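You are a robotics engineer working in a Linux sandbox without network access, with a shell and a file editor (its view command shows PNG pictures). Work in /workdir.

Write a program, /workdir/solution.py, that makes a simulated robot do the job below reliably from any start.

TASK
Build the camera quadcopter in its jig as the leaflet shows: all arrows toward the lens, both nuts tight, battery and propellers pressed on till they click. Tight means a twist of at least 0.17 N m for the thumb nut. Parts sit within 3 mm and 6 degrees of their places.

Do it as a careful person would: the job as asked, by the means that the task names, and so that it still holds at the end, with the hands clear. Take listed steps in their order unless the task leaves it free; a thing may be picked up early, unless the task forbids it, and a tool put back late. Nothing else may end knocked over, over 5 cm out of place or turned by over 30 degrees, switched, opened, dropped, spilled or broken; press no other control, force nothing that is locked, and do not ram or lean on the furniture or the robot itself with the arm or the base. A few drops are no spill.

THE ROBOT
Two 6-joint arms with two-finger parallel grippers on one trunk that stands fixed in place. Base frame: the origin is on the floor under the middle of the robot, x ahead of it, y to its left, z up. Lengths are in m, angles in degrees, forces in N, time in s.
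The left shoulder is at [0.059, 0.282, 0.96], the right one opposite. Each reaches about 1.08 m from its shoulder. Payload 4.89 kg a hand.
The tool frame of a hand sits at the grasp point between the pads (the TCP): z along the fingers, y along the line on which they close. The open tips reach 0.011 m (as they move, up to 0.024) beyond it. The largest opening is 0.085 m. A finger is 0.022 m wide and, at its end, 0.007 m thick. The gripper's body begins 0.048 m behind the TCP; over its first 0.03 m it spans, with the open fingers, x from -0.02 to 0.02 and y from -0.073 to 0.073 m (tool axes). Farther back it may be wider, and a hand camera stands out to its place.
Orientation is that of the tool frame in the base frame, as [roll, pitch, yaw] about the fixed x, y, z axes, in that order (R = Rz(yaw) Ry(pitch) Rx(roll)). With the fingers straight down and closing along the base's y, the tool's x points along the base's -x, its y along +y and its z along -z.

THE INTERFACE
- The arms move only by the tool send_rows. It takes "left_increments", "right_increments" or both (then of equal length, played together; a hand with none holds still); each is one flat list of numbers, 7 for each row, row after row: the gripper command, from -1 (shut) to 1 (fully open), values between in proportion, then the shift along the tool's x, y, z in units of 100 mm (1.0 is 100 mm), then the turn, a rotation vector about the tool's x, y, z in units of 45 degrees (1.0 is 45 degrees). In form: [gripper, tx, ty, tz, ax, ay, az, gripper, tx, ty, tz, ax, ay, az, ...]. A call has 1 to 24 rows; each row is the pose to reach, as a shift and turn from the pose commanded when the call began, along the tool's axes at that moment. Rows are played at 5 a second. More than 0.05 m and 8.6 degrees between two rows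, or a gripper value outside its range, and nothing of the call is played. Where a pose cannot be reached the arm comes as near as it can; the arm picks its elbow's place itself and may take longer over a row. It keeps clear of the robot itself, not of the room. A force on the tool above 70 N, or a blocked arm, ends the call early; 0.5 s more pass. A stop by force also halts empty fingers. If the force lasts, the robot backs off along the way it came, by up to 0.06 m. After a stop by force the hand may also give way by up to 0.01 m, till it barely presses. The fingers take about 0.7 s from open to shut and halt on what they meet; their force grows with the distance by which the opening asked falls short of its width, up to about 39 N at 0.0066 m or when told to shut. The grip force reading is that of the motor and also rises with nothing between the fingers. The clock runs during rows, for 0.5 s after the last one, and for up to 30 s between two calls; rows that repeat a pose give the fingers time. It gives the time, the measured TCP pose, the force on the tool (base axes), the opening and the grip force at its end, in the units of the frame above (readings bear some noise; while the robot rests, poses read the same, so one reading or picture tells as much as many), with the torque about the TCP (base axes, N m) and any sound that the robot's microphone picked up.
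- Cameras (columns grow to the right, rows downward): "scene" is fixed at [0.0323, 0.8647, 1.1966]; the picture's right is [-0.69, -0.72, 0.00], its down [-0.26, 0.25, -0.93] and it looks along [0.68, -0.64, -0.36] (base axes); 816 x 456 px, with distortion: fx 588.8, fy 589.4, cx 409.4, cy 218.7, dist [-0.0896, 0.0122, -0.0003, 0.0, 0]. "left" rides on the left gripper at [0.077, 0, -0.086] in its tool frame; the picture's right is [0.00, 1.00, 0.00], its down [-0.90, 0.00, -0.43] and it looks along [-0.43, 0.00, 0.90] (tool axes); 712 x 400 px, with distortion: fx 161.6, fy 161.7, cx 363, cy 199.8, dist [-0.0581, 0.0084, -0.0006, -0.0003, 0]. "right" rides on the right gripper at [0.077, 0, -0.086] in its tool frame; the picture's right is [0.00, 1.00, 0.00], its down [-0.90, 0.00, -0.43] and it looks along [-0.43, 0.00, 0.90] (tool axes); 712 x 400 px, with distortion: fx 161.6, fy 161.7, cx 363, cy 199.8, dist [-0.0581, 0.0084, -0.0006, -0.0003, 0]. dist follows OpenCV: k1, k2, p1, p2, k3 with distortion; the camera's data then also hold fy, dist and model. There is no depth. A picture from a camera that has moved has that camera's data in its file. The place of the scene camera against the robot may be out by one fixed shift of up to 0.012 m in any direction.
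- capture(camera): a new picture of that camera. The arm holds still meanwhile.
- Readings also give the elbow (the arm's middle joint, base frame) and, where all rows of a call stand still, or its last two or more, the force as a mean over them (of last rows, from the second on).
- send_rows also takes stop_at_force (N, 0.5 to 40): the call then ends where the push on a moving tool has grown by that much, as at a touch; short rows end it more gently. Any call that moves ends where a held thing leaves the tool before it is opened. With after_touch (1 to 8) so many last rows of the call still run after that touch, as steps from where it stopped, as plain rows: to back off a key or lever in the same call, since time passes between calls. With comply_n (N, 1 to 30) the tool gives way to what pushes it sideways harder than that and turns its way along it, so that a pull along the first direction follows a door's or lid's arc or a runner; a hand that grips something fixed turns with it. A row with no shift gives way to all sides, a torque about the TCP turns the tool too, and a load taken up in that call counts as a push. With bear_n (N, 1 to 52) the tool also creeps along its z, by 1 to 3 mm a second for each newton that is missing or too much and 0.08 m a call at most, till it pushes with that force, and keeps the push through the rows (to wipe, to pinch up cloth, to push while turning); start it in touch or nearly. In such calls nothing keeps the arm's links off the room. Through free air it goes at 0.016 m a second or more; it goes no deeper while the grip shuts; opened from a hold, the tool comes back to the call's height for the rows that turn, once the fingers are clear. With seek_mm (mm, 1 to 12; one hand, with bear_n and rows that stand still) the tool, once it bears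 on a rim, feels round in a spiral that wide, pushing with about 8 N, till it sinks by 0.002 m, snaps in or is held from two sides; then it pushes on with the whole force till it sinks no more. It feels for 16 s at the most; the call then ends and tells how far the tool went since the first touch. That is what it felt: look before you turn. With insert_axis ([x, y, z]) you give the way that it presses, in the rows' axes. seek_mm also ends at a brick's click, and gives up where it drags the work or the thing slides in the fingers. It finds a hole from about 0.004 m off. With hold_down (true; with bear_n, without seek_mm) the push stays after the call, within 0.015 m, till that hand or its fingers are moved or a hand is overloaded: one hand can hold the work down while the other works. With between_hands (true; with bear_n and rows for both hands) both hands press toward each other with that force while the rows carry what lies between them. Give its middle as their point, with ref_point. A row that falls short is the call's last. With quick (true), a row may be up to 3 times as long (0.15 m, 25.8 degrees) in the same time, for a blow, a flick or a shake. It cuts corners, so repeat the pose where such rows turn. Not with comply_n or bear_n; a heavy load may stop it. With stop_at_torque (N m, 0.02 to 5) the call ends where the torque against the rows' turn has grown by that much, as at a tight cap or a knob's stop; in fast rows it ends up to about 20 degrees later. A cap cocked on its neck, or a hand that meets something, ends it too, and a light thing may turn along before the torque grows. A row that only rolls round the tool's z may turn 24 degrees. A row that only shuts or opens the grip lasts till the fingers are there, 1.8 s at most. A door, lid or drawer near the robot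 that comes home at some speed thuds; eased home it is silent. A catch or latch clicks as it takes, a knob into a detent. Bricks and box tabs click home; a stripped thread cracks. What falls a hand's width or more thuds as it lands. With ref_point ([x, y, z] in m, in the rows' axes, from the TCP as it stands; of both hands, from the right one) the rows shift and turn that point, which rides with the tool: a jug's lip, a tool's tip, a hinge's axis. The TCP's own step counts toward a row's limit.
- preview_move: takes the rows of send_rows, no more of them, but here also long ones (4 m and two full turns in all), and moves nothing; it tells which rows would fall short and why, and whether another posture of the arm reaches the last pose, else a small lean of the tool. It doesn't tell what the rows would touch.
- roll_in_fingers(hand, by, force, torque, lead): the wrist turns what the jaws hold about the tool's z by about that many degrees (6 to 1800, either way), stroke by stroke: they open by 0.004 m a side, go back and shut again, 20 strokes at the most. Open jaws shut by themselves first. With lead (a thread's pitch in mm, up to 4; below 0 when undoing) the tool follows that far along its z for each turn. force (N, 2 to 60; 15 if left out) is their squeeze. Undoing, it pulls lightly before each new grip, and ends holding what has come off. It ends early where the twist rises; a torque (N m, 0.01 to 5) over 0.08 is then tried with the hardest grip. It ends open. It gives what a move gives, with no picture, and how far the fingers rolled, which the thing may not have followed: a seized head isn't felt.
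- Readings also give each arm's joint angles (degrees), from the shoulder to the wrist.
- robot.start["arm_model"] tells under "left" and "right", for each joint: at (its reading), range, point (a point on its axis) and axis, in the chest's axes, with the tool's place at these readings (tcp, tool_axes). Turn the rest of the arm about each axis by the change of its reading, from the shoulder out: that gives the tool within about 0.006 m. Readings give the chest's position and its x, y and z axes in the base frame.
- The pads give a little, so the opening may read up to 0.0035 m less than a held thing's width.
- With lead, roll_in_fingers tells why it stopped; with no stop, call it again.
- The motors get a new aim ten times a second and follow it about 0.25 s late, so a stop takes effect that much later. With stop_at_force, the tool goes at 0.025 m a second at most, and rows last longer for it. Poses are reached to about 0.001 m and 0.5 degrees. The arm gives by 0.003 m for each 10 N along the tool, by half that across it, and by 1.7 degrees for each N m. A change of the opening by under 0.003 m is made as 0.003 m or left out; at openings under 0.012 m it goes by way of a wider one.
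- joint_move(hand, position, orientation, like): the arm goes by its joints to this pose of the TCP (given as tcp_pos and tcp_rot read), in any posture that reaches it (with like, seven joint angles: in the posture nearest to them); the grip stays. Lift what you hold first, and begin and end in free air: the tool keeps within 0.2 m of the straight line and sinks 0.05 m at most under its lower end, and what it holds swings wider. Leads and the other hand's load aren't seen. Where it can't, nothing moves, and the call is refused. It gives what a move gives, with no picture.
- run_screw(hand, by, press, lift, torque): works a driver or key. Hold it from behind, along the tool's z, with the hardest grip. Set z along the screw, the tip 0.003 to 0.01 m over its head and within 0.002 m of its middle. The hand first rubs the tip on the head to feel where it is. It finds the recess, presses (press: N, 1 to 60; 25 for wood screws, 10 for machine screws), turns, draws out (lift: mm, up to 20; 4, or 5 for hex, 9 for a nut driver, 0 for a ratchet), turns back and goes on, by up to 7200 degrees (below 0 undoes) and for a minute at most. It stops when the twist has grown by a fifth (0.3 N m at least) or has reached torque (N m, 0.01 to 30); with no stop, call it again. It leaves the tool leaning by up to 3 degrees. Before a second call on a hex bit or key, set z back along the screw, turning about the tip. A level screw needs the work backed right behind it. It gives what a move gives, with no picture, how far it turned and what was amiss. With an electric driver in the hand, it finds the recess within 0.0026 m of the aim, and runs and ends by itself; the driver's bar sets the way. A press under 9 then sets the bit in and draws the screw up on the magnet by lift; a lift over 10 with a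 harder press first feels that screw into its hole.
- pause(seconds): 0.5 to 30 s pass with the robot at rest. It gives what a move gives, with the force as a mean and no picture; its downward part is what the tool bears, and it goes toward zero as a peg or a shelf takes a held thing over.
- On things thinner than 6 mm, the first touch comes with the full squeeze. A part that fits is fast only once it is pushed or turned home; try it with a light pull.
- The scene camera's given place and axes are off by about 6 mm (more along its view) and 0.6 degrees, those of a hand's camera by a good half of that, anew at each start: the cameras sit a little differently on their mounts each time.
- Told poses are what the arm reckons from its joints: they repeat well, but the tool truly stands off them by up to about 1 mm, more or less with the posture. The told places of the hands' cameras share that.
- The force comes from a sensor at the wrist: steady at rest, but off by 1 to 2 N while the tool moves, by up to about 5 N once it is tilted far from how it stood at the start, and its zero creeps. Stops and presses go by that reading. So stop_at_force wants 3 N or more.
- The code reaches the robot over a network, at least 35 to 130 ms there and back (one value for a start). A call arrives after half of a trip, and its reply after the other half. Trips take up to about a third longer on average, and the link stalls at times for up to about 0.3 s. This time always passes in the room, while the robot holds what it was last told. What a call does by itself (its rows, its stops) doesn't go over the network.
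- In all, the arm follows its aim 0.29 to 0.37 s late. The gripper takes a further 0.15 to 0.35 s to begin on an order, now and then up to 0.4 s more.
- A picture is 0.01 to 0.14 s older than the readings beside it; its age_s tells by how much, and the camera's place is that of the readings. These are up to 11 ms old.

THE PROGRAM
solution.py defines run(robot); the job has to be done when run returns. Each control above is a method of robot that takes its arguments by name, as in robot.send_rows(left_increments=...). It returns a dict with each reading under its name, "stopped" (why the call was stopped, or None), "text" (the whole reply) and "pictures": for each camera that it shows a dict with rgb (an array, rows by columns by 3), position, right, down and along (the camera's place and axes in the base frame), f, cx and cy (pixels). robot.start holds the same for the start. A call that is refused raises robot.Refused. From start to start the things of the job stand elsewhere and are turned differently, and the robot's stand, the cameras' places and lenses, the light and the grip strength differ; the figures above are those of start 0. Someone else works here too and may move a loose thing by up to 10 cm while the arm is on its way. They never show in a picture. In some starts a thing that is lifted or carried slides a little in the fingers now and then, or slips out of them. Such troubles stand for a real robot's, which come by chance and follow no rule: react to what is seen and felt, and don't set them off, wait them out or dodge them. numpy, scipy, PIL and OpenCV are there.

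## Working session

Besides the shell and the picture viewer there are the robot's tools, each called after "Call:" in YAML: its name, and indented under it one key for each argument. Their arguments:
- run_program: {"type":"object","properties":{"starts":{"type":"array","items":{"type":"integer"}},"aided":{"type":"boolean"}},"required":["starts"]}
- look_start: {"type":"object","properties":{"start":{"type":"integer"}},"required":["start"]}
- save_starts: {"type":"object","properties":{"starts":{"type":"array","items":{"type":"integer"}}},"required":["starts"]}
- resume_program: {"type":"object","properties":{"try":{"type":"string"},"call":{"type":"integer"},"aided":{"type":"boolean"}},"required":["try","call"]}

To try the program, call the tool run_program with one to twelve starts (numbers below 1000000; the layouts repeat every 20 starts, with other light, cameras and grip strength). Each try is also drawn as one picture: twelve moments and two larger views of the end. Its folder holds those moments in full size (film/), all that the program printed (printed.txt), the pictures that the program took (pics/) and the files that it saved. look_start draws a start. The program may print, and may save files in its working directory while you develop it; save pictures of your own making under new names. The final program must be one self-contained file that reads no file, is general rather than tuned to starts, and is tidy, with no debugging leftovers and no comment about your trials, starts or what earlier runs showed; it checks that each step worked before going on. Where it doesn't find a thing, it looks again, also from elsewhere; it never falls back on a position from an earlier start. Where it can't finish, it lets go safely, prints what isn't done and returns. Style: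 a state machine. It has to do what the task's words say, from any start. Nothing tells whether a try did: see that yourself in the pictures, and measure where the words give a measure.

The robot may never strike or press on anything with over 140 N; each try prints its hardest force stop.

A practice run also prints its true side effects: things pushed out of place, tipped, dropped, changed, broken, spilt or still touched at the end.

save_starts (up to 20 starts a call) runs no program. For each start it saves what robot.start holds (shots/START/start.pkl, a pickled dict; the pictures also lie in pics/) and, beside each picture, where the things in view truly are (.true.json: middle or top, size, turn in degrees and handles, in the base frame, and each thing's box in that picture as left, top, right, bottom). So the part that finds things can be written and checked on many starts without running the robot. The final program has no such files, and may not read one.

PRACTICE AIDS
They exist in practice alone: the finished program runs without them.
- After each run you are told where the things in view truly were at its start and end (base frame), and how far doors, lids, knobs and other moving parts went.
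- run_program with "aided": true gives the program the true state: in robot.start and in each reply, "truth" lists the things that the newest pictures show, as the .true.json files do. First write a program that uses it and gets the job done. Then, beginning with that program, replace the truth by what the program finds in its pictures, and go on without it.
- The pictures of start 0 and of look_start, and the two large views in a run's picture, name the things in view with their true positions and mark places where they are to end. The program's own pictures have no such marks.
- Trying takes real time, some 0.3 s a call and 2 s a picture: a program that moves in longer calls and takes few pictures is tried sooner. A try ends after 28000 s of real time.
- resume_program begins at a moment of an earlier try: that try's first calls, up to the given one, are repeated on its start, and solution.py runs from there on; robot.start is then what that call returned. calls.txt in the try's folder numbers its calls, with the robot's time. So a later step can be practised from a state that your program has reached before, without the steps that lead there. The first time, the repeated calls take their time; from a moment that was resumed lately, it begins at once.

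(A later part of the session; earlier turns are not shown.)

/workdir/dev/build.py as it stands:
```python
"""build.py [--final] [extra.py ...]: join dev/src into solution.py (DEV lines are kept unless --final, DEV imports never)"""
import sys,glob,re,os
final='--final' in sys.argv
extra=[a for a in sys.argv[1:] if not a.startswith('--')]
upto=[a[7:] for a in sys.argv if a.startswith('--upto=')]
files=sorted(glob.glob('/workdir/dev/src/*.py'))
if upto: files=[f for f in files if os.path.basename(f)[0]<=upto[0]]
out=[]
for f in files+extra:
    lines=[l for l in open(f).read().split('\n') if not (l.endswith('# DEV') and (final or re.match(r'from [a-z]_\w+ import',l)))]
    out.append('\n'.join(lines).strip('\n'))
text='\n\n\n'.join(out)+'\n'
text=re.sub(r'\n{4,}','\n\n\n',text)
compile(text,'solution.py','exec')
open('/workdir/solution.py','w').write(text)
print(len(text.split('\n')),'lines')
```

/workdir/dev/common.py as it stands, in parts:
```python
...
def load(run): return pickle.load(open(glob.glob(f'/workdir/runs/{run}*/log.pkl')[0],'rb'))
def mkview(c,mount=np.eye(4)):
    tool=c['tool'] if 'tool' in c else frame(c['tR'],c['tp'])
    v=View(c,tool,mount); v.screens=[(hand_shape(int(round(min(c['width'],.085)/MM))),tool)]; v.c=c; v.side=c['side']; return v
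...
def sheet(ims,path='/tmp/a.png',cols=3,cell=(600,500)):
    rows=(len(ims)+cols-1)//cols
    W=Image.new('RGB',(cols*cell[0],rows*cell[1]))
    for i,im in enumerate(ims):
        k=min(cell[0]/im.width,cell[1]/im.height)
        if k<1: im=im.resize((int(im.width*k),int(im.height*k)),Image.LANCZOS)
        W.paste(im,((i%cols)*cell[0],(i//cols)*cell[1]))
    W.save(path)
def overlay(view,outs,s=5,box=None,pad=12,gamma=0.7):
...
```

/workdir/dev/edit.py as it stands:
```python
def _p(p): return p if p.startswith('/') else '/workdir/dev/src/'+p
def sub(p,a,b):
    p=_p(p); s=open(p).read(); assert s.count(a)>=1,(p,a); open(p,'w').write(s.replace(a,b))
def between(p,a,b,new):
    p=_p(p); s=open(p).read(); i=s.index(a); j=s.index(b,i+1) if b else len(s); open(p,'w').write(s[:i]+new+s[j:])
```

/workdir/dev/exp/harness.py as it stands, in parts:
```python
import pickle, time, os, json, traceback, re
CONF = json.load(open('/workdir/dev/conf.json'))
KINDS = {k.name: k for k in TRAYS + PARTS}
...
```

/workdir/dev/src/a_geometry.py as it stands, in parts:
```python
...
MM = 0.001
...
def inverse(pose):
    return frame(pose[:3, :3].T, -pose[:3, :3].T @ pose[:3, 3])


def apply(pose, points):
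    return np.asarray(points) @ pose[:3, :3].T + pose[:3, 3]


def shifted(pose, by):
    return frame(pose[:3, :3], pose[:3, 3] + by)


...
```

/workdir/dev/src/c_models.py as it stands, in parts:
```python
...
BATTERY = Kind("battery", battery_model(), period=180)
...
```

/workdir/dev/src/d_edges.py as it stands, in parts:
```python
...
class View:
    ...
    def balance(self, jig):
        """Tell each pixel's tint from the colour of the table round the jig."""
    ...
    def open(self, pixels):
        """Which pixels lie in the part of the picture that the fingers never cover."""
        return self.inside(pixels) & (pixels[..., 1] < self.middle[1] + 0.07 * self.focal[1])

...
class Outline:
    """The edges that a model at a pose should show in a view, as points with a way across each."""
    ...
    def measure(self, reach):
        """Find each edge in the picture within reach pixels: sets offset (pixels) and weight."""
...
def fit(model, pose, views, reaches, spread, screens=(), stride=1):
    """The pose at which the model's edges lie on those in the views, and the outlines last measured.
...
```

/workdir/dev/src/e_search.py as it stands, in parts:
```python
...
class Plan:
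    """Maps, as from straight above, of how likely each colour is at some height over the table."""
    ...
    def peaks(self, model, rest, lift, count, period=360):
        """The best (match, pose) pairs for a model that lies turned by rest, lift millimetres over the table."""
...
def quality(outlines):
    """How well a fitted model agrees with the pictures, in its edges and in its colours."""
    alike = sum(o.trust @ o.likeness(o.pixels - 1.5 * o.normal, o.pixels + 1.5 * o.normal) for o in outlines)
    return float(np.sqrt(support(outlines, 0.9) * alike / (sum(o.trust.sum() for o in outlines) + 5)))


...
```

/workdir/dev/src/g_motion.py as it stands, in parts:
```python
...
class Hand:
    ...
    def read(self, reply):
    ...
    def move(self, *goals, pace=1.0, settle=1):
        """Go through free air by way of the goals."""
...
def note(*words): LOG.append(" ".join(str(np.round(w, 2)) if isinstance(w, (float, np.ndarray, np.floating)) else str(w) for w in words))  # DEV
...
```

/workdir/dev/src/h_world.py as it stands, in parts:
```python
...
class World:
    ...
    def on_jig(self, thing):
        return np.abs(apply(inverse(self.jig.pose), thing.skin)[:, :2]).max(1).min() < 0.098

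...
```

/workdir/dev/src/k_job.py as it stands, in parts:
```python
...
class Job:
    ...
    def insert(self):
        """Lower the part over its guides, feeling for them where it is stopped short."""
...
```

```bash
cd /workdir && python - <<'E'
import sys; sys.path.insert(0,'/workdir/dev')
from edit import *
sub('h_world.py',"        return np.abs(apply(inverse(self.jig.pose), thing.skin)[:, :2]).max(1).min() < 0.098","        return np.abs(apply(inverse(self.jig.pose), thing.centre)[:2]).max() < 0.1")
E
cat > dev/exp/x2.py <<'E'
def pre(job):
    hand = job.world.hands[1]; z0 = hand.pose[2, 3]
    for i in range(2):
        r = hand.read(job.robot.roll_in_fingers(hand=hand.side, by=720, lead=1, torque=0.26))
        note('rolled', (hand.pose[2, 3] - z0) / MM, hand.width / MM, hand.force)
    hand.opening = hand.width
    hand.move(shifted(hand.pose, 0.03 * Z))
    for s in job.steps:
        if s.part: s.part.pose[2, 3] = job.world.table + s.seat[2, 3]
E
echo '{"stop":99,"resume":"/workdir/runs/009_start68/ck359.pkl"}' > dev/conf.json; python dev/build.py dev/exp/harness.py dev/exp/x2.py
```

```text
2007 lines
```

Call:
resume_program:
  try: "009_start68"
  call: 353

```text
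start 68: the program ran to its end; ended at 1497 s after 307 calls; force stops 0; side effects: cq pack is still touched; picture: runs/011_start68/film.png
truly, at the start (base frame, m): motor arm middle [0.648, 0.296, 0.762], turned -76.0 degrees; motor arm middle [0.545, 0.284, 0.762], turned 4.0 degrees; motor arm middle [0.583, 0.426, 0.762], turned 88.0 degrees; motor arm middle [0.507, 0.128, 0.762], turned 112.0 degrees; clamp plate middle [0.479, -0.088, 0.752], turned -176.0 degrees; speed controller middle [0.811, 0.09, 0.744], turned 64.0 degrees; flight controller middle [0.814, -0.282, 0.744], turned 107.0 degrees; flight camera middle [0.865, -0.066, 0.751], turned 166.0 degrees; spacer sleeve middle [0.474, 0.043, 0.753], turned 117.0 degrees; spacer sleeve middle [0.648, -0.22, 0.753], turned 57.0 degrees; top deck middle [0.714, -0.149, 0.758], turned -92.0 degrees; green propeller middle [0.82, 0.464, 0.754], turned -20.0 degrees; orange propeller middle [0.822, 0.23, 0.746], turned 172.0 degrees; green propeller middle [0.817, 0.303, 0.753], turned 173.0 degrees; orange propeller middle [0.81, 0.562, 0.746], turned 45.0 degrees; thumb nut middle [0.647, -0.286, 0.747], turned -100.0 degrees
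truly, at the end (base frame, m): motor arm middle [0.729, 0.052, 0.78], turned -45.0 degrees; motor arm middle [0.631, 0.051, 0.78], turned -135.0 degrees; motor arm middle [0.631, 0.15, 0.78], turned 135.0 degrees; motor arm middle [0.727, 0.151, 0.78], turned 48.0 degrees; clamp plate middle [0.668, 0.1, 0.78], turned -90.0 degrees; speed controller middle [0.681, 0.1, 0.776], turned -90.0 degrees; flight controller middle [0.68, 0.1, 0.785], turned -90.0 degrees; flight camera middle [0.609, 0.099, 0.783], turned -90.0 degrees; top deck middle [0.671, 0.1, 0.803], turned -90.0 degrees; green propeller middle [0.82, 0.464, 0.754], turned -20.0 degrees; orange propeller middle [0.822, 0.23, 0.746], turned 172.0 degrees; green propeller middle [0.817, 0.303, 0.753], turned 173.0 degrees; orange propeller middle [0.81, 0.562, 0.746], turned 45.0 degrees; thumb nut middle [0.636, 0.101, 0.807], turned 114.0 degrees; thumb nut middle [0.724, 0.101, 0.808], turned 46.0 degrees; yellow battery middle [0.42, 0.62, 0.997], turned 138.0 degrees
Setback in insert: the battery does not go onto its seat
Setback in insert: the battery does not go onto its seat
Setback in insert: the battery does not go onto its seat
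Setback in insert: the battery does not go onto its seat
Setback in set_down: the battery slipped out of the fingers
Setback in insert: the battery does not go onto its seat
Setback in insert: the battery does not go onto its seat
Setback in insert: the battery does not go onto its seat
Setback in set_down: the battery slipped out of the fingers
Setback in insert: the battery does not go onto its seat
Not fitted: battery, orange propeller, green propeller, orange propeller, green propeller
real 1104 cpu 16 seated 13
```

```bash
cd /workdir; cut -c1-260 runs/011_start68/log.txt | grep -v '^== \(inspect\|take\|aim\|release\|verify\|record\|choose\|press\)' | grep -v CHECKP
```

```text
   > 360 roll_in_fingers {'hand': 'right', 'by': 720, 'lead': 1, 'torque': 0.26} fingers rolled: 326.0 | strokes: 4 | stopped: the twist at the wrist rose to the torque asked for
rolled -0.8 36.0 [-0.4  1.2  0.8]
   > 361 roll_in_fingers {'hand': 'right', 'by': 720, 'lead': 1, 'torque': 0.26} fingers rolled: 1.0 | strokes: 2 | stopped: the twist at the wrist rose to the torque asked for
rolled -0.3 36.0 [-1.1  0.9  0.7]
choose battery fit right 2.41 0 [ 0.75 -0.31  0.75] [0.68 0.1  0.83]
remeasure battery 2 [0.59] [-0.73 -0.59  0.   -0.    0.    0.38] 0.0
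choose battery fit right 0.41 0 [ 0.75 -0.31  0.75] [0.68 0.1  0.83]
down [ 0.37  0.29 -0.25  0.22  0.18 -0.24] [-0.4  1.5  0.9]
shut 29.9 29.6 [-0.8  1.1  1.5] 39.4
hold [-0.12  0.18 -0.05  0.   -0.01 -0.02] sight [ 0.25  0.2  -1.16  0.01  0.93 -0.09] 0.64
slide [ 0.29  0.01 -0.38  0.01  0.31 -0.11] px 0.13 [0.7  0.58 0.42 0.52 0.48 0.42 0.58 0.58 0.58]
seat [ 0.05 -0.49  0.04  0.    0.    1.69] 0.62
== insert t=910 call=375 cpu=2
   > 377 send_rows {'stop_at_force': 4} stopped in row 8 (right hand): F
felt [-0.32 -0.01  5.41 -0.    0.09  0.48] [0.  0.9 1.3]
   > 378 send_rows {'bear_n': 8, 'seek_mm': 3, 'insert_axis': [0.0017453283658983088, 1.2246402351402674e-16, 0.9999984769132877]} the right tool went since the first touch: [0.0005, 0.0009, -0.0021] | stopped in row 3 (right hand): it sank and bears again, or
sought [ 0.08  0.99  3.11 -0.7  -0.12 -0.33] [-0.6 -0.1  2. ]
   > 379 send_rows {'stop_at_force': 4} stopped in row 4 (right hand): F
felt [ 0.08  0.99  3.11 -0.6  -0.12 -0.33] [-0.6  0.7  1.3]
   > 380 send_rows {'bear_n': 8, 'seek_mm': 3, 'insert_axis': [0.005235963831419579, 0.010471640571620042, 0.9999314623645436]} the right tool went since the first touch: [-0.0008, -0.0016, 0.0002] | stopped in row 3 (right hand): it sank and bears again, or i
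sought [-0.82 -0.51  3.41  0.21 -0.51  0.28] [-0.2  2.1  0.6]
   > 381 send_rows {'stop_at_force': 4} stopped in row 3 (right hand): F
felt [-0.82 -0.41  3.41  0.11 -0.51  0.28] [-0.1  1.3  1. ]
slide [ 0.3   0.02 -0.41  0.02  0.37 -0.13] px 0.15 [0.7  0.59 0.42 0.51 0.5  0.42 0.58 0.58 0.57]
seat [ 0.   -1.03  0.02  0.    0.    1.45] 0.61
== insert t=935 call=386 cpu=3
   > 388 send_rows {'stop_at_force': 4} stopped in row 8 (right hand): F
felt [ 0.22  0.32  5.84  0.   -0.31 -0.19] [-0.2  1.1  1.5]
   > 389 send_rows {'bear_n': 8, 'seek_mm': 3, 'insert_axis': [0.008726535498373933, 1.224538591186597e-16, 0.9999619230641712]} the right tool went since the first touch: [-0.0012, 0.0014, -0.002] | stopped in row 3 (right hand): it sank and bears again, or i
sought [-1.38  1.32  3.64 -0.59 -1.11 -0.49] [-0.9 -0.1  0.8]
   > 390 send_rows {'stop_at_force': 4} stopped in row 4 (right hand): F
felt [-1.48  1.32  3.64 -0.49 -1.21 -0.49] [-0.6  0.9  1. ]
   > 391 send_rows {'bear_n': 8, 'seek_mm': 3, 'insert_axis': [0.02443217815265315, 0.008723930538352824, 0.9996634242117087]} the right tool went since the first touch: [-0.0006, -0.0015, 0.0] | stopped in row 3 (right hand): it sank and bears again, or is he
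sought [-1.88  0.02  3.34  0.23 -2.01  0.32] [0.3 2.3 1.3]
   > 392 send_rows {'stop_at_force': 4} stopped in row 4 (right hand): F
felt [-1.88  0.12  3.34  0.23 -2.01  0.32] [0.  1.4 1.4]
SETBACK the battery does not go onto its seat
== recover t=956 call=393 cpu=3
   > 394 pause {'seconds': 1} 
== set_down t=958 call=394 cpu=3
slide [ 0.18 -0.03 -0.23  0.01  0.27 -0.12] px 0.11 [0.84 0.7  0.58 0.61 0.55 0.54 0.7  0.7  0.7 ]
   > 397 send_rows {'stop_at_force': 3.5} stopped in row 14 (right hand): F
set [ 0.93  0.6   0.05  0.1   0.09 -0.18] [-0.6  1.2  1. ]
choose battery fit left 2.34 0 [ 0.55 -0.06  0.75] [0.68 0.1  0.83]
remeasure battery 2 [0.59] [ 1.    0.59 -0.   -0.   -0.   -1.11] 0.0
choose battery fit left 0.34 0 [ 0.55 -0.06  0.75] [0.68 0.1  0.83]
down [ 0.48  0.13  0.31 -0.2   0.2  -0.19] [0.2 1.  1. ]
shut 29.9 29.6 [0.2 0.6 1.7] 39.5
hold [ 0.04 -0.08  0.01 -0.    0.01  0.22] sight [ 0.48 -0.05 -0.52 -0.01  0.51  0.28] 0.66
slide [ 0.14  0.01 -0.16 -0.02  0.2   0.05] px 0.08 [0.73 0.6  0.47 0.49 0.49 0.48 0.62 0.61 0.58]
seat [-0.3  -0.65 -0.05  0.   -0.    0.21] 0.57
== insert t=986 call=413 cpu=4
   > 415 send_rows {'stop_at_force': 4} stopped in row 8 (left hand): F
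felt [ 0.26 -0.2   6.45  0.    0.21 -0.18] [-0.5  0.2  1.4]
   > 416 send_rows {'bear_n': 8, 'seek_mm': 3, 'insert_axis': [-0.006981260297961552, -1.2246741164581576e-16, 0.9999756307053949]} the left tool went since the first touch: [-0.0003, 0.0013, -0.0023] | stopped in row 3 (left hand): it sank and bears again, or
sought [ 0.16  1.1   3.35 -0.8   0.11  0.02] [-1.1 -1.3  1.3]
   > 417 send_rows {'stop_at_force': 4} stopped in row 3 (left hand): F
felt [ 0.16  1.1   3.35 -0.8   0.11  0.02] [-0.3 -0.2  1.1]
   > 418 send_rows {'bear_n': 8, 'seek_mm': 3, 'insert_axis': [-0.00523596383141958, 0.013961988949031945, 0.999888817592908]} the left tool went since the first touch: [0.0018, -0.0015, -0.0002] | stopped in row 3 (left hand): it sank and bears again, or is h
sought [ 1.66 -0.6   3.25  0.01  0.51 -0.58] [-0.7  1.9  1.9]
   > 419 send_rows {'stop_at_force': 4} stopped in row 3 (left hand): F
felt [ 1.66 -0.5   3.25 -0.09  0.51 -0.58] [0.3 0.9 1.3]
slide [ 0.03  0.02 -0.06 -0.02  0.16  0.09] px 0.08 [0.72 0.59 0.45 0.48 0.48 0.47 0.61 0.6  0.57]
seat [ 0.4  -0.73 -0.02  0.    0.    0.2 ] 0.59
== insert t=1014 call=424 cpu=5
   > 426 send_rows {'stop_at_force': 4} stopped in row 9 (left hand): F
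felt [ 0.57 -0.41  5.61 -0.1  -0.09  0.03] [0.7 0.5 1.7]
   > 427 send_rows {'bear_n': 8, 'seek_mm': 3, 'insert_axis': [-0.001745328365898309, 0.0017453257076118802, 0.9999969538288953]} the left tool went since the first touch: [-0.0016, 0.0013, -0.0018] | stopped in row 3 (left hand): it sank and bears again, or i
sought [-1.33  0.79  3.71 -0.4  -0.69 -0.17] [-0.1 -0.5  1.1]
   > 428 send_rows {'stop_at_force': 4} stopped in row 3 (left hand): F
felt [-1.33  0.79  3.71 -0.4  -0.69 -0.17] [0.1 0.1 1.3]
SETBACK the battery does not go onto its seat
== recover t=1030 call=429 cpu=5
   > 430 pause {'seconds': 1} 
== set_down t=1032 call=430 cpu=5
slide [ 0.    0.07 -0.03 -0.    0.09  0.1 ] px 0.1 [0.86 0.71 0.55 0.56 0.57 0.56 0.73 0.68 0.7 ]
   > 433 send_rows {'stop_at_force': 3.5} stopped in row 13 (left hand): F
set [ 0.87  0.55  0.09 -0.1   0.01 -0.12] [-0.1  0.3  1.1]
choose battery fit left 2.34 0 [ 0.55 -0.06  0.75] [0.68 0.1  0.83]
remeasure battery 2 [0.64] [ 1.43  0.21  0.23 -2.38 -2.35 -0.4 ] 3.35
choose battery fit left 0.45 0 [ 0.55 -0.06  0.75] [0.68 0.1  0.83]
down [-0.04 -0.11 -0.16 -0.02  0.16 -0.15] [-0.2  0.4  0.7]
shut 29.9 29.6 [-0.1  0.2  0.8] 39.9
hold [ 0.28 -0.03  0.06 -0.8   2.3   0.71] sight [ 0.6  -0.04 -0.34 -0.82  2.74  0.74] 0.65
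slide [ 0.05  0.02 -0.1  -0.03  0.12  0.05] px 0.05 [0.69 0.57 0.44 0.49 0.47 0.45 0.58 0.58 0.57]
seat [-0.21  0.43  0.02 -0.   -0.    0.18] 0.62
== insert t=1055 call=448 cpu=6
   > 450 send_rows {'stop_at_force': 4} stopped in row 8 (left hand): F
felt [-0.02 -0.85  6.3   0.11  0.43 -0.06] [ 0.4 -0.2  1.1]
   > 451 send_rows {'bear_n': 8, 'seek_mm': 3, 'insert_axis': [0.029666244085110764, 0.012211623645957868, 0.9994852626276252]} the left tool went since the first touch: [0.0007, 0.0004, -0.0021] | stopped in row 3 (left hand): it sank and bears again, or is h
sought [ 0.68 -0.35  3.2  -0.69  0.33  0.11] [ 0.4 -2.1  0.6]
   > 452 send_rows {'stop_at_force': 4} stopped in row 3 (left hand): F
felt [ 0.68 -0.45  3.2  -0.59  0.43  0.12] [ 0.3 -0.5  1.4]
   > 453 send_rows {'bear_n': 8, 'seek_mm': 3, 'insert_axis': [0.029666244085110757, 0.024421424576677793, 0.9992614812868192]} the left tool went since the first touch: [0.0013, -0.0014, -0.0002] | stopped in row 3 (left hand): it sank and bears again, or is 
sought [ 1.88 -1.65  3.1   0.12  0.73 -0.66] [0.1 0.9 2.1]
   > 454 send_rows {'stop_at_force': 4} stopped in row 4 (left hand): F
felt [ 1.98 -1.55  3.1   0.12  0.73 -0.66] [0.1 0.4 1. ]
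slide [ 0.1   0.04 -0.18 -0.02  0.17  0.07] px 0.08 [0.69 0.57 0.45 0.47 0.47 0.45 0.57 0.58 0.57]
seat [ 0.44 -0.63  0.03  0.    0.    0.34] 0.57
== insert t=1084 call=459 cpu=6
   > 461 send_rows {'stop_at_force': 4} stopped in row 8 (left hand): F
felt [ 0.23 -0.39  6.29 -0.19  0.13  0.27] [-0.6  0.3  1.9]
   > 462 send_rows {'bear_n': 8, 'seek_mm': 3, 'insert_axis': [0.03489949670250097, 0.017441774902830078, 0.9992386149554825]} the left tool went since the first touch: [-0.0011, 0.0017, -0.0019] | stopped in row 3 (left hand): it sank and bears again, or is h
sought [-0.37  1.21  3.59 -1.18 -0.28  0.73] [ 0.  -1.2  1.9]
   > 463 send_rows {'stop_at_force': 4} stopped in row 3 (left hand): F
felt [-0.37  1.11  3.59 -1.18 -0.28  0.73] [0.2 0.  1.4]
   > 464 send_rows {'bear_n': 8, 'seek_mm': 3, 'insert_axis': [0.04187565372919962, 0.034868883914428724, 0.9985141914661576]} the left tool went since the first touch: [0.0017, -0.0003, -0.0003] | stopped in row 3 (left hand): it sank and bears again, or is h
sought [ 1.43  0.91  3.09 -1.09  0.22  0.64] [-0.7  1.2  1.7]
   > 465 send_rows {'stop_at_force': 4} stopped in row 3 (left hand): F
felt [ 1.43  0.91  3.09 -1.09  0.22  0.64] [0.1 0.6 1. ]
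SETBACK the battery does not go onto its seat
== recover t=1107 call=466 cpu=6
   > 467 pause {'seconds': 1} 
== set_down t=1109 call=467 cpu=7
slide [-0.04  0.05  0.02 -0.01  0.    0.04] px 0.07 [0.84 0.69 0.54 0.58 0.58 0.54 0.69 0.69 0.69]
   > 470 send_rows {'stop_at_force': 3.5} stopped in row 14 (left hand): F
set [ 0.17 -0.32  0.42 -0.18 -0.37 -0.04] [0.2 0.2 1.1]
choose battery fit left 2.34 0 [ 0.55 -0.06  0.75] [0.68 0.1  0.83]
remeasure battery 2 [0.64] [ 1.   -0.48  0.58 -1.62 -2.56 -0.46] 3.03
choose battery fit left 0.44 0 [ 0.55 -0.06  0.75] [0.68 0.1  0.83]
down [ 0.11  0.64 -0.12 -0.09  0.07  0.22] [0.1 0.4 0.9]
shut 29.9 29.6 [-0.1  0.2  1.6] 39.5
hold [ 0.47 -0.02  0.23 -0.3   2.64  0.78] sight [ 0.68 -0.03 -0.04 -0.31  3.02  0.82] 0.67
slide [ 0.09 -0.01 -0.12 -0.02  0.1   0.03] px 0.05 [0.71 0.58 0.44 0.48 0.47 0.43 0.59 0.59 0.58]
seat [ 0.44  0.18 -0.03 -0.    0.    0.24] 0.59
== insert t=1132 call=485 cpu=8
   > 487 send_rows {'stop_at_force': 4} stopped in row 8 (left hand): F
felt [ 1.04 -0.4   6.02  0.12 -0.04 -0.08] [0.3 0.2 1.2]
   > 488 send_rows {'bear_n': 8, 'seek_mm': 3, 'insert_axis': [0.04536298812925378, 0.0034870580332067224, 0.9989644837201463]} the left tool went since the first touch: [-0.0009, -0.0011, -0.0019] | stopped in row 3 (left hand): it sank and bears again, or is
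sought [-0.06 -1.4   3.82  0.33 -1.04  0.34] [-0.1  1.6  1.6]
   > 489 send_rows {'stop_at_force': 4} stopped in row 3 (left hand): F
felt [-0.06 -1.3   3.82  0.33 -1.04  0.24] [0.1 0.8 1.1]
   > 490 send_rows {'bear_n': 8, 'seek_mm': 3, 'insert_axis': [0.06279051952931337, 1.2224379494774062e-16, 0.9980267284282716]} the left tool went since the first touch: [-0.0003, 0.0017, -0.0001] | stopped in row 3 (left hand): it sank and bears again, or is
sought [-0.46  0.3   3.62 -0.77 -1.15  0.38] [ 0.4 -1.1  2.1]
   > 491 send_rows {'stop_at_force': 4} stopped in row 3 (left hand): F
felt [-0.46  0.3   3.72 -0.67 -1.14  0.38] [ 0.3 -0.3  1.5]
slide [ 0.11  0.03 -0.15 -0.01  0.09  0.05] px 0.06 [0.71 0.59 0.44 0.48 0.47 0.44 0.59 0.59 0.59]
seat [ 0.48  0.3  -0.02 -0.    0.    0.12] 0.61
== insert t=1159 call=496 cpu=8
   > 498 send_rows {'stop_at_force': 4} stopped in row 8 (left hand): F
felt [-0.11 -0.22  5.91  0.02 -0.24 -0.16] [0.2 0.3 1.8]
   > 499 send_rows {'bear_n': 8, 'seek_mm': 3, 'insert_axis': [0.04884976979561327, 0.005229712809719887, 0.9987924459540348]} the left tool went since the first touch: [-0.0019, -0.0013, -0.0021] | stopped in row 3 (left hand): it sank and bears again, or is 
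sought [-2.11 -1.72  3.51  0.82 -0.34 -0.43] [-3.1  1.8  2.3]
   > 500 send_rows {'stop_at_force': 4} stopped in row 4 (left hand): F
felt [-1.81 -1.72  3.51  0.82 -0.34 -0.33] [0.3 1.1 1.2]
   > 501 send_rows {'bear_n': 8, 'seek_mm': 3, 'insert_axis': [0.05059294007671331, -0.00871535992338102, 0.9986813290113116]} the left tool went since the first touch: [0.0007, 0.0015, 0.0] | stopped in row 3 (left hand): it sank and bears again, or is held f
sought [-0.81 -0.42  3.51  0.03 -0.84  0.44] [-0.1 -0.8  2.1]
   > 502 send_rows {'stop_at_force': 4} stopped in row 3 (left hand): F
felt [-0.81 -0.52  3.51  0.03 -0.84  0.44] [-0.2  0.   1.8]
SETBACK the battery does not go onto its seat
== recover t=1182 call=503 cpu=8
   > 504 pause {'seconds': 1} 
== set_down t=1184 call=504 cpu=8
   > 505 send_rows {'quick': False} heard: thud | stopped in row 9 (left hand): the held thing left the tool; the commanded pose is now the measured one
SETBACK the battery slipped out of the fingers
== recover t=1186 call=505 cpu=8
   > 506 pause {'seconds': 1} 
choose battery fit left 2.34 0 [ 0.55 -0.06  0.75] [0.68 0.1  0.83]
remeasure battery 2 [0.55] [-0.37 -0.25  0.   -0.   -0.   -0.37] 0.0
choose battery fit left 0.34 0 [ 0.55 -0.06  0.75] [0.68 0.1  0.83]
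down [ 0.27 -0.44  0.11  0.1   0.    0.15] [-0.1  0.2  1. ]
shut 29.9 29.6 [0.2 0.9 1.5] 39.4
hold [ 0.08 -0.02  0.02  0.    0.    0.13] sight [ 0.54  0.02 -0.48  0.    0.38  0.17] 0.66
slide [ 0.21  0.02 -0.26  0.    0.23  0.03] px 0.09 [0.72 0.59 0.44 0.46 0.44 0.43 0.6  0.6  0.6 ]
seat [ 0.59  0.38  0.05 -0.   -0.    0.14] 0.59
== insert t=1213 call=529 cpu=10
   > 531 send_rows {'stop_at_force': 4} stopped in row 8 (left hand): F
felt [-0.24 -0.57  6.43 -0.   -0.3   0.08] [-0.3  0.3  1.7]
   > 532 send_rows {'bear_n': 8, 'seek_mm': 3, 'insert_axis': [0.005235963831419579, -1.2246063538223773e-16, 0.9999862922474267]} the left tool went since the first touch: [-0.0028, -0.0009, -0.002] | stopped in row 3 (left hand): it sank and bears again, or 
sought [-2.64 -1.37  3.73  0.5  -1.1   0.79] [0.5 0.5 1.4]
   > 533 send_rows {'stop_at_force': 4} stopped in row 4 (left hand): F
felt [-2.54 -1.37  3.73  0.5  -1.1   0.79] [0.5 0.3 1.7]
   > 534 send_rows {'bear_n': 8, 'seek_mm': 3, 'insert_axis': [0.019197442399689665, -0.008724927303661567, 0.9997776422029333]} the left tool went since the first touch: [0.0007, 0.0015, 0.0002] | stopped in row 3 (left hand): it sank and bears again, or is h
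sought [-1.84 -0.07  3.73 -0.29 -1.2   1.38] [ 0.  -0.7  1.8]
   > 535 send_rows {'stop_at_force': 4} stopped in row 3 (left hand): F
felt [-1.84 -0.07  3.73 -0.19 -1.2   1.38] [0.2 0.4 1.2]
slide [ 0.17 -0.05 -0.21 -0.01  0.18  0.05] px 0.1 [0.72 0.59 0.44 0.48 0.44 0.44 0.6  0.6  0.6 ]
seat [ 0.15  0.27 -0.06 -0.   -0.    0.09] 0.57
== insert t=1238 call=540 cpu=10
   > 542 send_rows {'stop_at_force': 4} stopped in row 8 (left hand): F
felt [ 0.91 -0.06  5.94 -0.1   0.1  -0.07] [-0.4  0.5  1.3]
   > 543 send_rows {'bear_n': 8, 'seek_mm': 3, 'insert_axis': [-0.0017453283658983088, 0.0017453257076118797, 0.9999969538288953]} the left tool went since the first touch: [-0.0001, 0.0007, -0.0017] | stopped in row 3 (left hand): it sank and bears again, or 
sought [ 0.41  0.84  3.84 -0.9  -0.29  0.23] [-0.2 -1.1  0.6]
   > 544 send_rows {'stop_at_force': 4} stopped in row 3 (left hand): F
felt [ 0.41  0.74  3.84 -0.8  -0.29  0.23] [0.  0.  1.2]
   > 545 send_rows {'bear_n': 8, 'seek_mm': 3, 'insert_axis': [0.005235963831419579, 0.013961988949031943, 0.9998888175929078]} the left tool went since the first touch: [0.0008, -0.0014, -0.0008] | stopped in row 3 (left hand): it sank and bears again, or is 
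sought [ 1.31 -1.06  3.04 -0.2   0.    0.23] [2.3 2.1 1.6]
   > 546 send_rows {'stop_at_force': 4} stopped in row 3 (left hand): F
felt [ 1.41 -1.06  3.04 -0.3   0.2   0.23] [0.1 0.8 1.5]
SETBACK the battery does not go onto its seat
== recover t=1262 call=547 cpu=10
   > 548 pause {'seconds': 1} 
== set_down t=1264 call=548 cpu=11
slide [ 0.16  0.12 -0.2   0.    0.13  0.1 ] px 0.16 [0.84 0.7  0.51 0.59 0.55 0.52 0.7  0.7  0.69]
   > 551 send_rows {'stop_at_force': 3.5} stopped in row 13 (left hand): F
set [ 0.05 -0.09  0.18 -0.1  -0.    0.07] [-0.4  0.5  1.7]
choose battery fit left 2.34 0 [ 0.55 -0.06  0.75] [0.68 0.1  0.83]
remeasure battery 2 [0.57] [ 0.21  0.14  0.   -0.   -0.   -0.52] 0.0
choose battery fit left 0.34 0 [ 0.55 -0.06  0.75] [0.68 0.1  0.83]
down [ 0.58  0.08 -0.69 -0.1  -0.1   0.12] [0.1 0.4 1.1]
shut 29.9 29.6 [0.3 0.  1.7] 40.0
hold [ 0.15  0.07  0.04 -0.01  0.    0.79] sight [ 1.05  0.09 -0.83 -0.02  0.59  0.9 ] 0.69
slide [ 0.38 -0.02 -0.49 -0.03  0.38  0.13] px 0.18 [0.7  0.58 0.44 0.45 0.44 0.43 0.58 0.58 0.57]
seat [ 0.47 -0.35  0.04  0.    0.    0.3 ] 0.6
== insert t=1287 call=566 cpu=12
   > 568 send_rows {'stop_at_force': 4} stopped in row 8 (left hand): F
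felt [ 0.39 -0.36  5.52  0.11 -0.2  -0.14] [0.2 0.4 1.2]
   > 569 send_rows {'bear_n': 8, 'seek_mm': 3, 'insert_axis': [0.00523596383141958, -0.001745304441368924, 0.9999847691815926]} the left tool went since the first touch: [0.0001, 0.0016, -0.0017] | stopped in row 3 (left hand): it sank and bears again, or is h
sought [ 0.59  1.14  3.22 -0.89 -0.7   0.15] [-0.4 -0.9  1.3]
   > 570 send_rows {'stop_at_force': 4} stopped in row 4 (left hand): F
felt [ 0.59  1.04  3.32 -0.79 -0.7   0.15] [-0.4 -0.5  1.5]
   > 571 send_rows {'bear_n': 8, 'seek_mm': 3, 'insert_axis': [0.013962180339145269, 0.013960819361784579, 0.999805057520177]} the left tool went since the first touch: [-0.0009, -0.0014, -0.0004] | stopped in row 3 (left hand): it sank and bears again, or is 
sought [-0.31 -0.36  3.02 -0.09 -0.4   0.76] [1.6 1.2 1.5]
   > 572 send_rows {'stop_at_force': 4} stopped in row 3 (left hand): F
felt [-0.31 -0.36  3.02 -0.09 -0.3   0.76] [0.  0.5 1.1]
slide [ 0.37 -0.08 -0.51 -0.02  0.46  0.06] px 0.2 [0.7  0.57 0.43 0.47 0.43 0.42 0.59 0.58 0.58]
seat [ 0.2  -0.45  0.05  0.   -0.    0.27] 0.6
== insert t=1316 call=577 cpu=12
   > 579 send_rows {'stop_at_force': 4} stopped in row 8 (left hand): F
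felt [ 0.66 -0.06  5.51 -0.09  0.   -0.21] [0.4 0.5 1.5]
   > 580 send_rows {'bear_n': 8, 'seek_mm': 3, 'insert_axis': [0.0017453283658983088, 0.00174532570761188, 0.9999969538288952]} the left tool went since the first touch: [-0.001, 0.0014, -0.0017] | stopped in row 3 (left hand): it sank and bears again, or is h
sought [-0.34  1.24  3.21 -0.69 -0.8  -0.72] [-0.6 -1.3  0.8]
   > 581 send_rows {'stop_at_force': 4} stopped in row 3 (left hand): F
felt [-0.34  1.14  3.21 -0.59 -0.8  -0.72] [-0.1 -0.2  0.8]
   > 582 send_rows {'bear_n': 8, 'seek_mm': 3, 'insert_axis': [0.015707317311820672, 0.0104704922382267, 0.9998218086114918]} the left tool went since the first touch: [0.002, 0.0003, -0.0004] | stopped in row 3 (left hand): it sank and bears again, or is held
sought [ 1.76  1.24  2.91 -0.99 -0.4  -0.22] [ 2.2 -1.5  0.4]
   > 583 send_rows {'stop_at_force': 4} stopped in row 3 (left hand): F
felt [ 1.66  1.24  3.01 -0.99 -0.3  -0.32] [ 0.1 -0.3  1.5]
SETBACK the battery does not go onto its seat
== recover t=1337 call=584 cpu=12
   > 585 pause {'seconds': 1} 
== set_down t=1338 call=585 cpu=12
slide [ 0.4  -0.02 -0.49 -0.01  0.39  0.06] px 0.17 [0.82 0.68 0.56 0.57 0.52 0.51 0.68 0.68 0.68]
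   > 588 send_rows {'stop_at_force': 3.5} stopped in row 13 (left hand): F
set [ 0.36 -0.82 -0.04  0.01  0.    0.31] [-0.2  0.2  1.7]
choose battery fit left 2.34 0 [ 0.55 -0.06  0.75] [0.68 0.1  0.83]
remeasure battery 2 [0.64] [ 0.57 -0.33  0.7   1.17 -2.98 -0.06] 3.2
choose battery fit left 0.45 0 [ 0.55 -0.06  0.75] [0.68 0.1  0.83]
down [ 0.19 -0.24 -0.64  0.12 -0.12 -0.2 ] [0.1 0.  0.9]
shut 29.9 29.6 [ 0.5 -0.2  1.8] 39.7
hold [0.16 0.08 0.21 0.31 3.39 0.59] sight [ 0.36  0.1  -0.22  0.31  3.48  0.62] 0.69
slide [ 0.03 -0.03 -0.04  0.    0.02  0.04] px 0.04 [0.75 0.65 0.47 0.46 0.47 0.46 0.66 0.28 0.66]
seat [ 0.26  0.59  0.   -0.   -0.    0.21] 0.53
== insert t=1362 call=603 cpu=13
   > 605 send_rows {'stop_at_force': 4} stopped in row 8 (left hand): F
felt [1.14 0.03 6.16 0.21 0.42 0.17] [0.1 0.  2.3]
   > 606 send_rows {'bear_n': 8, 'seek_mm': 3, 'insert_axis': [0.054078812984775286, -0.00871376570002982, 0.9984986491094929]} the left tool went since the first touch: [-0.0011, -0.0014, -0.0023] | stopped in row 3 (left hand): it sank and bears again, or is
sought [ 0.14 -1.47  3.46  0.72 -0.68  1.  ] [-0.3  0.9  1.8]
   > 607 send_rows {'stop_at_force': 4} stopped in row 4 (left hand): F
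felt [ 0.14 -1.47  3.46  0.72 -0.68  1.  ] [0.7 0.7 1.5]
   > 608 send_rows {'bear_n': 8, 'seek_mm': 3, 'insert_axis': [0.07323819712763169, -0.0174055376023081, 0.9971625813989756]} the left tool went since the first touch: [0.0001, 0.0016, 0.0002] | stopped in row 3 (left hand): it sank and bears again, or is held
sought [ 0.44  0.03  3.76 -0.18 -1.18  0.34] [-0.5  0.2  2. ]
   > 609 send_rows {'stop_at_force': 4} stopped in row 3 (left hand): F
felt [ 0.44  0.03  3.86 -0.08 -1.18  0.35] [-0.2  0.2  1.5]
slide [ 0.05 -0.07  0.12  0.01 -0.24 -0.01] px 0.17 [0.75 0.63 0.45 0.44 0.45 0.45 0.62 0.29 0.61]
seat [ 0.08  0.52 -0.01 -0.   -0.    0.18] 0.58
== insert t=1388 call=614 cpu=14
   > 616 send_rows {'stop_at_force': 4} stopped in row 8 (left hand): F
felt [ 0.52 -0.2   6.27 -0.09 -0.08  0.38] [0.2 0.1 1.4]
   > 617 send_rows {'bear_n': 8, 'seek_mm': 3, 'insert_axis': [0.06279051952931337, -0.003483763412019164, 0.9980206481079078]} the left tool went since the first touch: [-0.0002, 0.0008, -0.0018] | stopped in row 3 (left hand): it sank and bears again, or is 
sought [ 0.32  0.7   4.17 -0.98  0.01  0.83] [-0.3 -0.6  2.2]
   > 618 send_rows {'stop_at_force': 4} stopped in row 3 (left hand): F
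felt [ 0.32  0.6   4.17 -0.88  0.01  0.83] [ 0.  -0.3  1.4]
   > 619 send_rows {'bear_n': 8, 'seek_mm': 3, 'insert_axis': [0.06104853953485685, 0.010452252127986214, 0.9980800700575647]} the left tool went since the first touch: [-0.0001, -0.0015, -0.0001] | stopped in row 3 (left hand): it sank and bears again, or is 
sought [ 0.32 -0.8   3.77 -0.09  0.32  0.78] [0.5 0.8 0.6]
   > 620 send_rows {'stop_at_force': 4} stopped in row 3 (left hand): F
felt [ 0.32 -0.6   3.87 -0.39  0.21  0.86] [0.3 0.3 1.2]
SETBACK the battery does not go onto its seat
== recover t=1412 call=621 cpu=14
   > 622 pause {'seconds': 1} 
== set_down t=1414 call=622 cpu=14
   > 623 send_rows {'quick': False} stopped in row 10 (left hand): the held thing left the tool; the commanded pose is now the measured one
SETBACK the battery slipped out of the fingers
== recover t=1416 call=623 cpu=14
   > 624 pause {'seconds': 1} 
choose battery fit left 2.34 0 [ 0.55 -0.06  0.75] [0.68 0.1  0.83]
remeasure battery 2 [0.64] [ 0.27 -0.78  0.6  -1.49 -2.07 -0.83] 2.55
choose battery fit left 0.42 0 [ 0.55 -0.06  0.75] [0.68 0.1  0.83]
down [ 0.27  0.09 -0.26 -0.01  0.17  0.16] [-0.3  0.8  1.2]
shut 29.9 29.6 [0.1 0.1 1.4] 39.4
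hold [ 0.42 -0.06  0.25 -0.33  2.23  0.51] sight [ 0.56 -0.06  0.09 -0.34  2.49  0.54] 0.63
slide [ 0.17 -0.   -0.26 -0.01  0.19  0.03] px 0.08 [0.66 0.55 0.45 0.48 0.49 0.45 0.55 0.56 0.55]
seat [ 0.13 -0.29 -0.03  0.   -0.    0.19] 0.6
== insert t=1443 call=647 cpu=16
   > 649 send_rows {'stop_at_force': 4} stopped in row 8 (left hand): F
felt [ 1.17 -0.09  6.45 -0.06 -0.25 -0.26] [-0.4  0.8  1.5]
   > 650 send_rows {'bear_n': 8, 'seek_mm': 3, 'insert_axis': [0.040131792532559725, 0.006975636160558322, 0.9991700454518636]} the left tool went since the first touch: [-0.0011, 0.0011, -0.0018] | stopped in row 3 (left hand): it sank and bears again, or is 
sought [ 0.17  0.81  3.85 -0.76 -0.25  0.31] [-1.1 -1.1  1.2]
   > 651 send_rows {'stop_at_force': 4} stopped in row 3 (left hand): F
felt [ 0.07  0.71  3.95 -0.76 -0.25  0.31] [-0.5 -0.2  1.1]
   > 652 send_rows {'bear_n': 8, 'seek_mm': 3, 'insert_axis': [0.04013179253255973, 0.01918197684630215, 0.9990102556993055]} the left tool went since the first touch: [0.0015, -0.0002, -0.0004] | stopped in row 3 (left hand): it sank and bears again, or is he
sought [ 1.67  0.71  3.35 -0.56  0.25  0.22] [-0.9  0.4  2.1]
   > 653 send_rows {'stop_at_force': 4} stopped in row 3 (left hand): F
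felt [ 1.67  0.71  3.35 -0.66  0.35  0.22] [0.2 0.  1.2]
slide [ 0.18  0.11 -0.27  0.    0.17  0.08] px 0.15 [0.67 0.55 0.44 0.48 0.48 0.44 0.56 0.56 0.55]
seat [ 0.5   0.49  0.04 -0.    0.    0.13] 0.61
== insert t=1470 call=658 cpu=16
   > 660 send_rows {'stop_at_force': 4} stopped in row 8 (left hand): F
felt [ 0.4  -0.66  5.98  0.34  0.05  0.11] [0.1 0.1 1.5]
   > 661 send_rows {'bear_n': 8, 'seek_mm': 3, 'insert_axis': [0.03489949670250097, -1.223900777406162e-16, 0.9993908270190958]} the left tool went since the first touch: [-0.0002, -0.0014, -0.0022] | stopped in row 3 (left hand): it sank and bears again, or i
sought [ 0.3  -1.96  3.28  1.04  0.35  0.03] [-1.   1.9  1. ]
   > 662 send_rows {'stop_at_force': 4} stopped in row 3 (left hand): F
felt [ 0.3  -1.96  3.28  0.94  0.35  0.03] [-0.1  1.1  1.2]
   > 663 send_rows {'bear_n': 8, 'seek_mm': 3, 'insert_axis': [0.029666244085110753, -0.010467175066434947, 0.999505053618045]} the left tool went since the first touch: [-0.0004, 0.0015, 0.0003] | stopped in row 3 (left hand): it sank and bears again, or is h
sought [-0.   -0.46  3.68  0.14 -0.05 -0.2 ] [ 0.2 -1.   1.3]
   > 664 send_rows {'stop_at_force': 4} stopped in row 3 (left hand): F
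felt [-0.   -0.46  3.68  0.24 -0.05 -0.19] [ 0.  -0.1  1.1]
SETBACK the battery does not go onto its seat
== finish t=1493 call=665 cpu=16
```

```bash
cd /workdir && cat > /tmp/b.py <<'E'
import sys; sys.path[:0]=['/workdir/dev']
from common import *
from j_look import *
R=load('011_start68'); ck=pickle.load(open('/workdir/runs/009_start68/ck359.pkl','rb')); jig=ck['jig']
idx=[i for i,c in enumerate(R) if c['tag'][0]=='inspect']; print(idx)
ims=[]
for a in (0,2,4,6):
    V=[mkview(R[i],R[i]['mount']).balance(jig) for i in idx[a:a+2]]
    c=np.array([.75,-.31,jig[2,3]]) if a==0 else np.array([.55,-.06,jig[2,3]])
    P=Plan(V,c,.05); T=P.peaks(BATTERY.model,np.eye(3),0,1,180)[0][1]
    T,o=fit(BATTERY.model,T,V,(7,5,3,2,1.5),((0.01,0.01,1e-5),(0.01,0.01,15))); print(quality(o))
    if a in(2,6): ims+=[overlay(v,[x],7) for v,x in zip(V,o)]
    if a==6:
        i=idx[a]+2; v=mkview(R[i],R[i]['mount']).balance(jig); ims.append(overlay(v,[Outline(v,BATTERY.model,T).measure(2)],7))
sheet(ims,cols=5,cell=(380,700))
E
python /tmp/b.py
```

```text
[0, 1, 8, 9, 16, 17, 24, 25, 35, 36, 43, 44, 51, 52, 62, 63]
0.5848165837849906
0.5934900691426191
0.5591961993642098
0.5651512986870364
```

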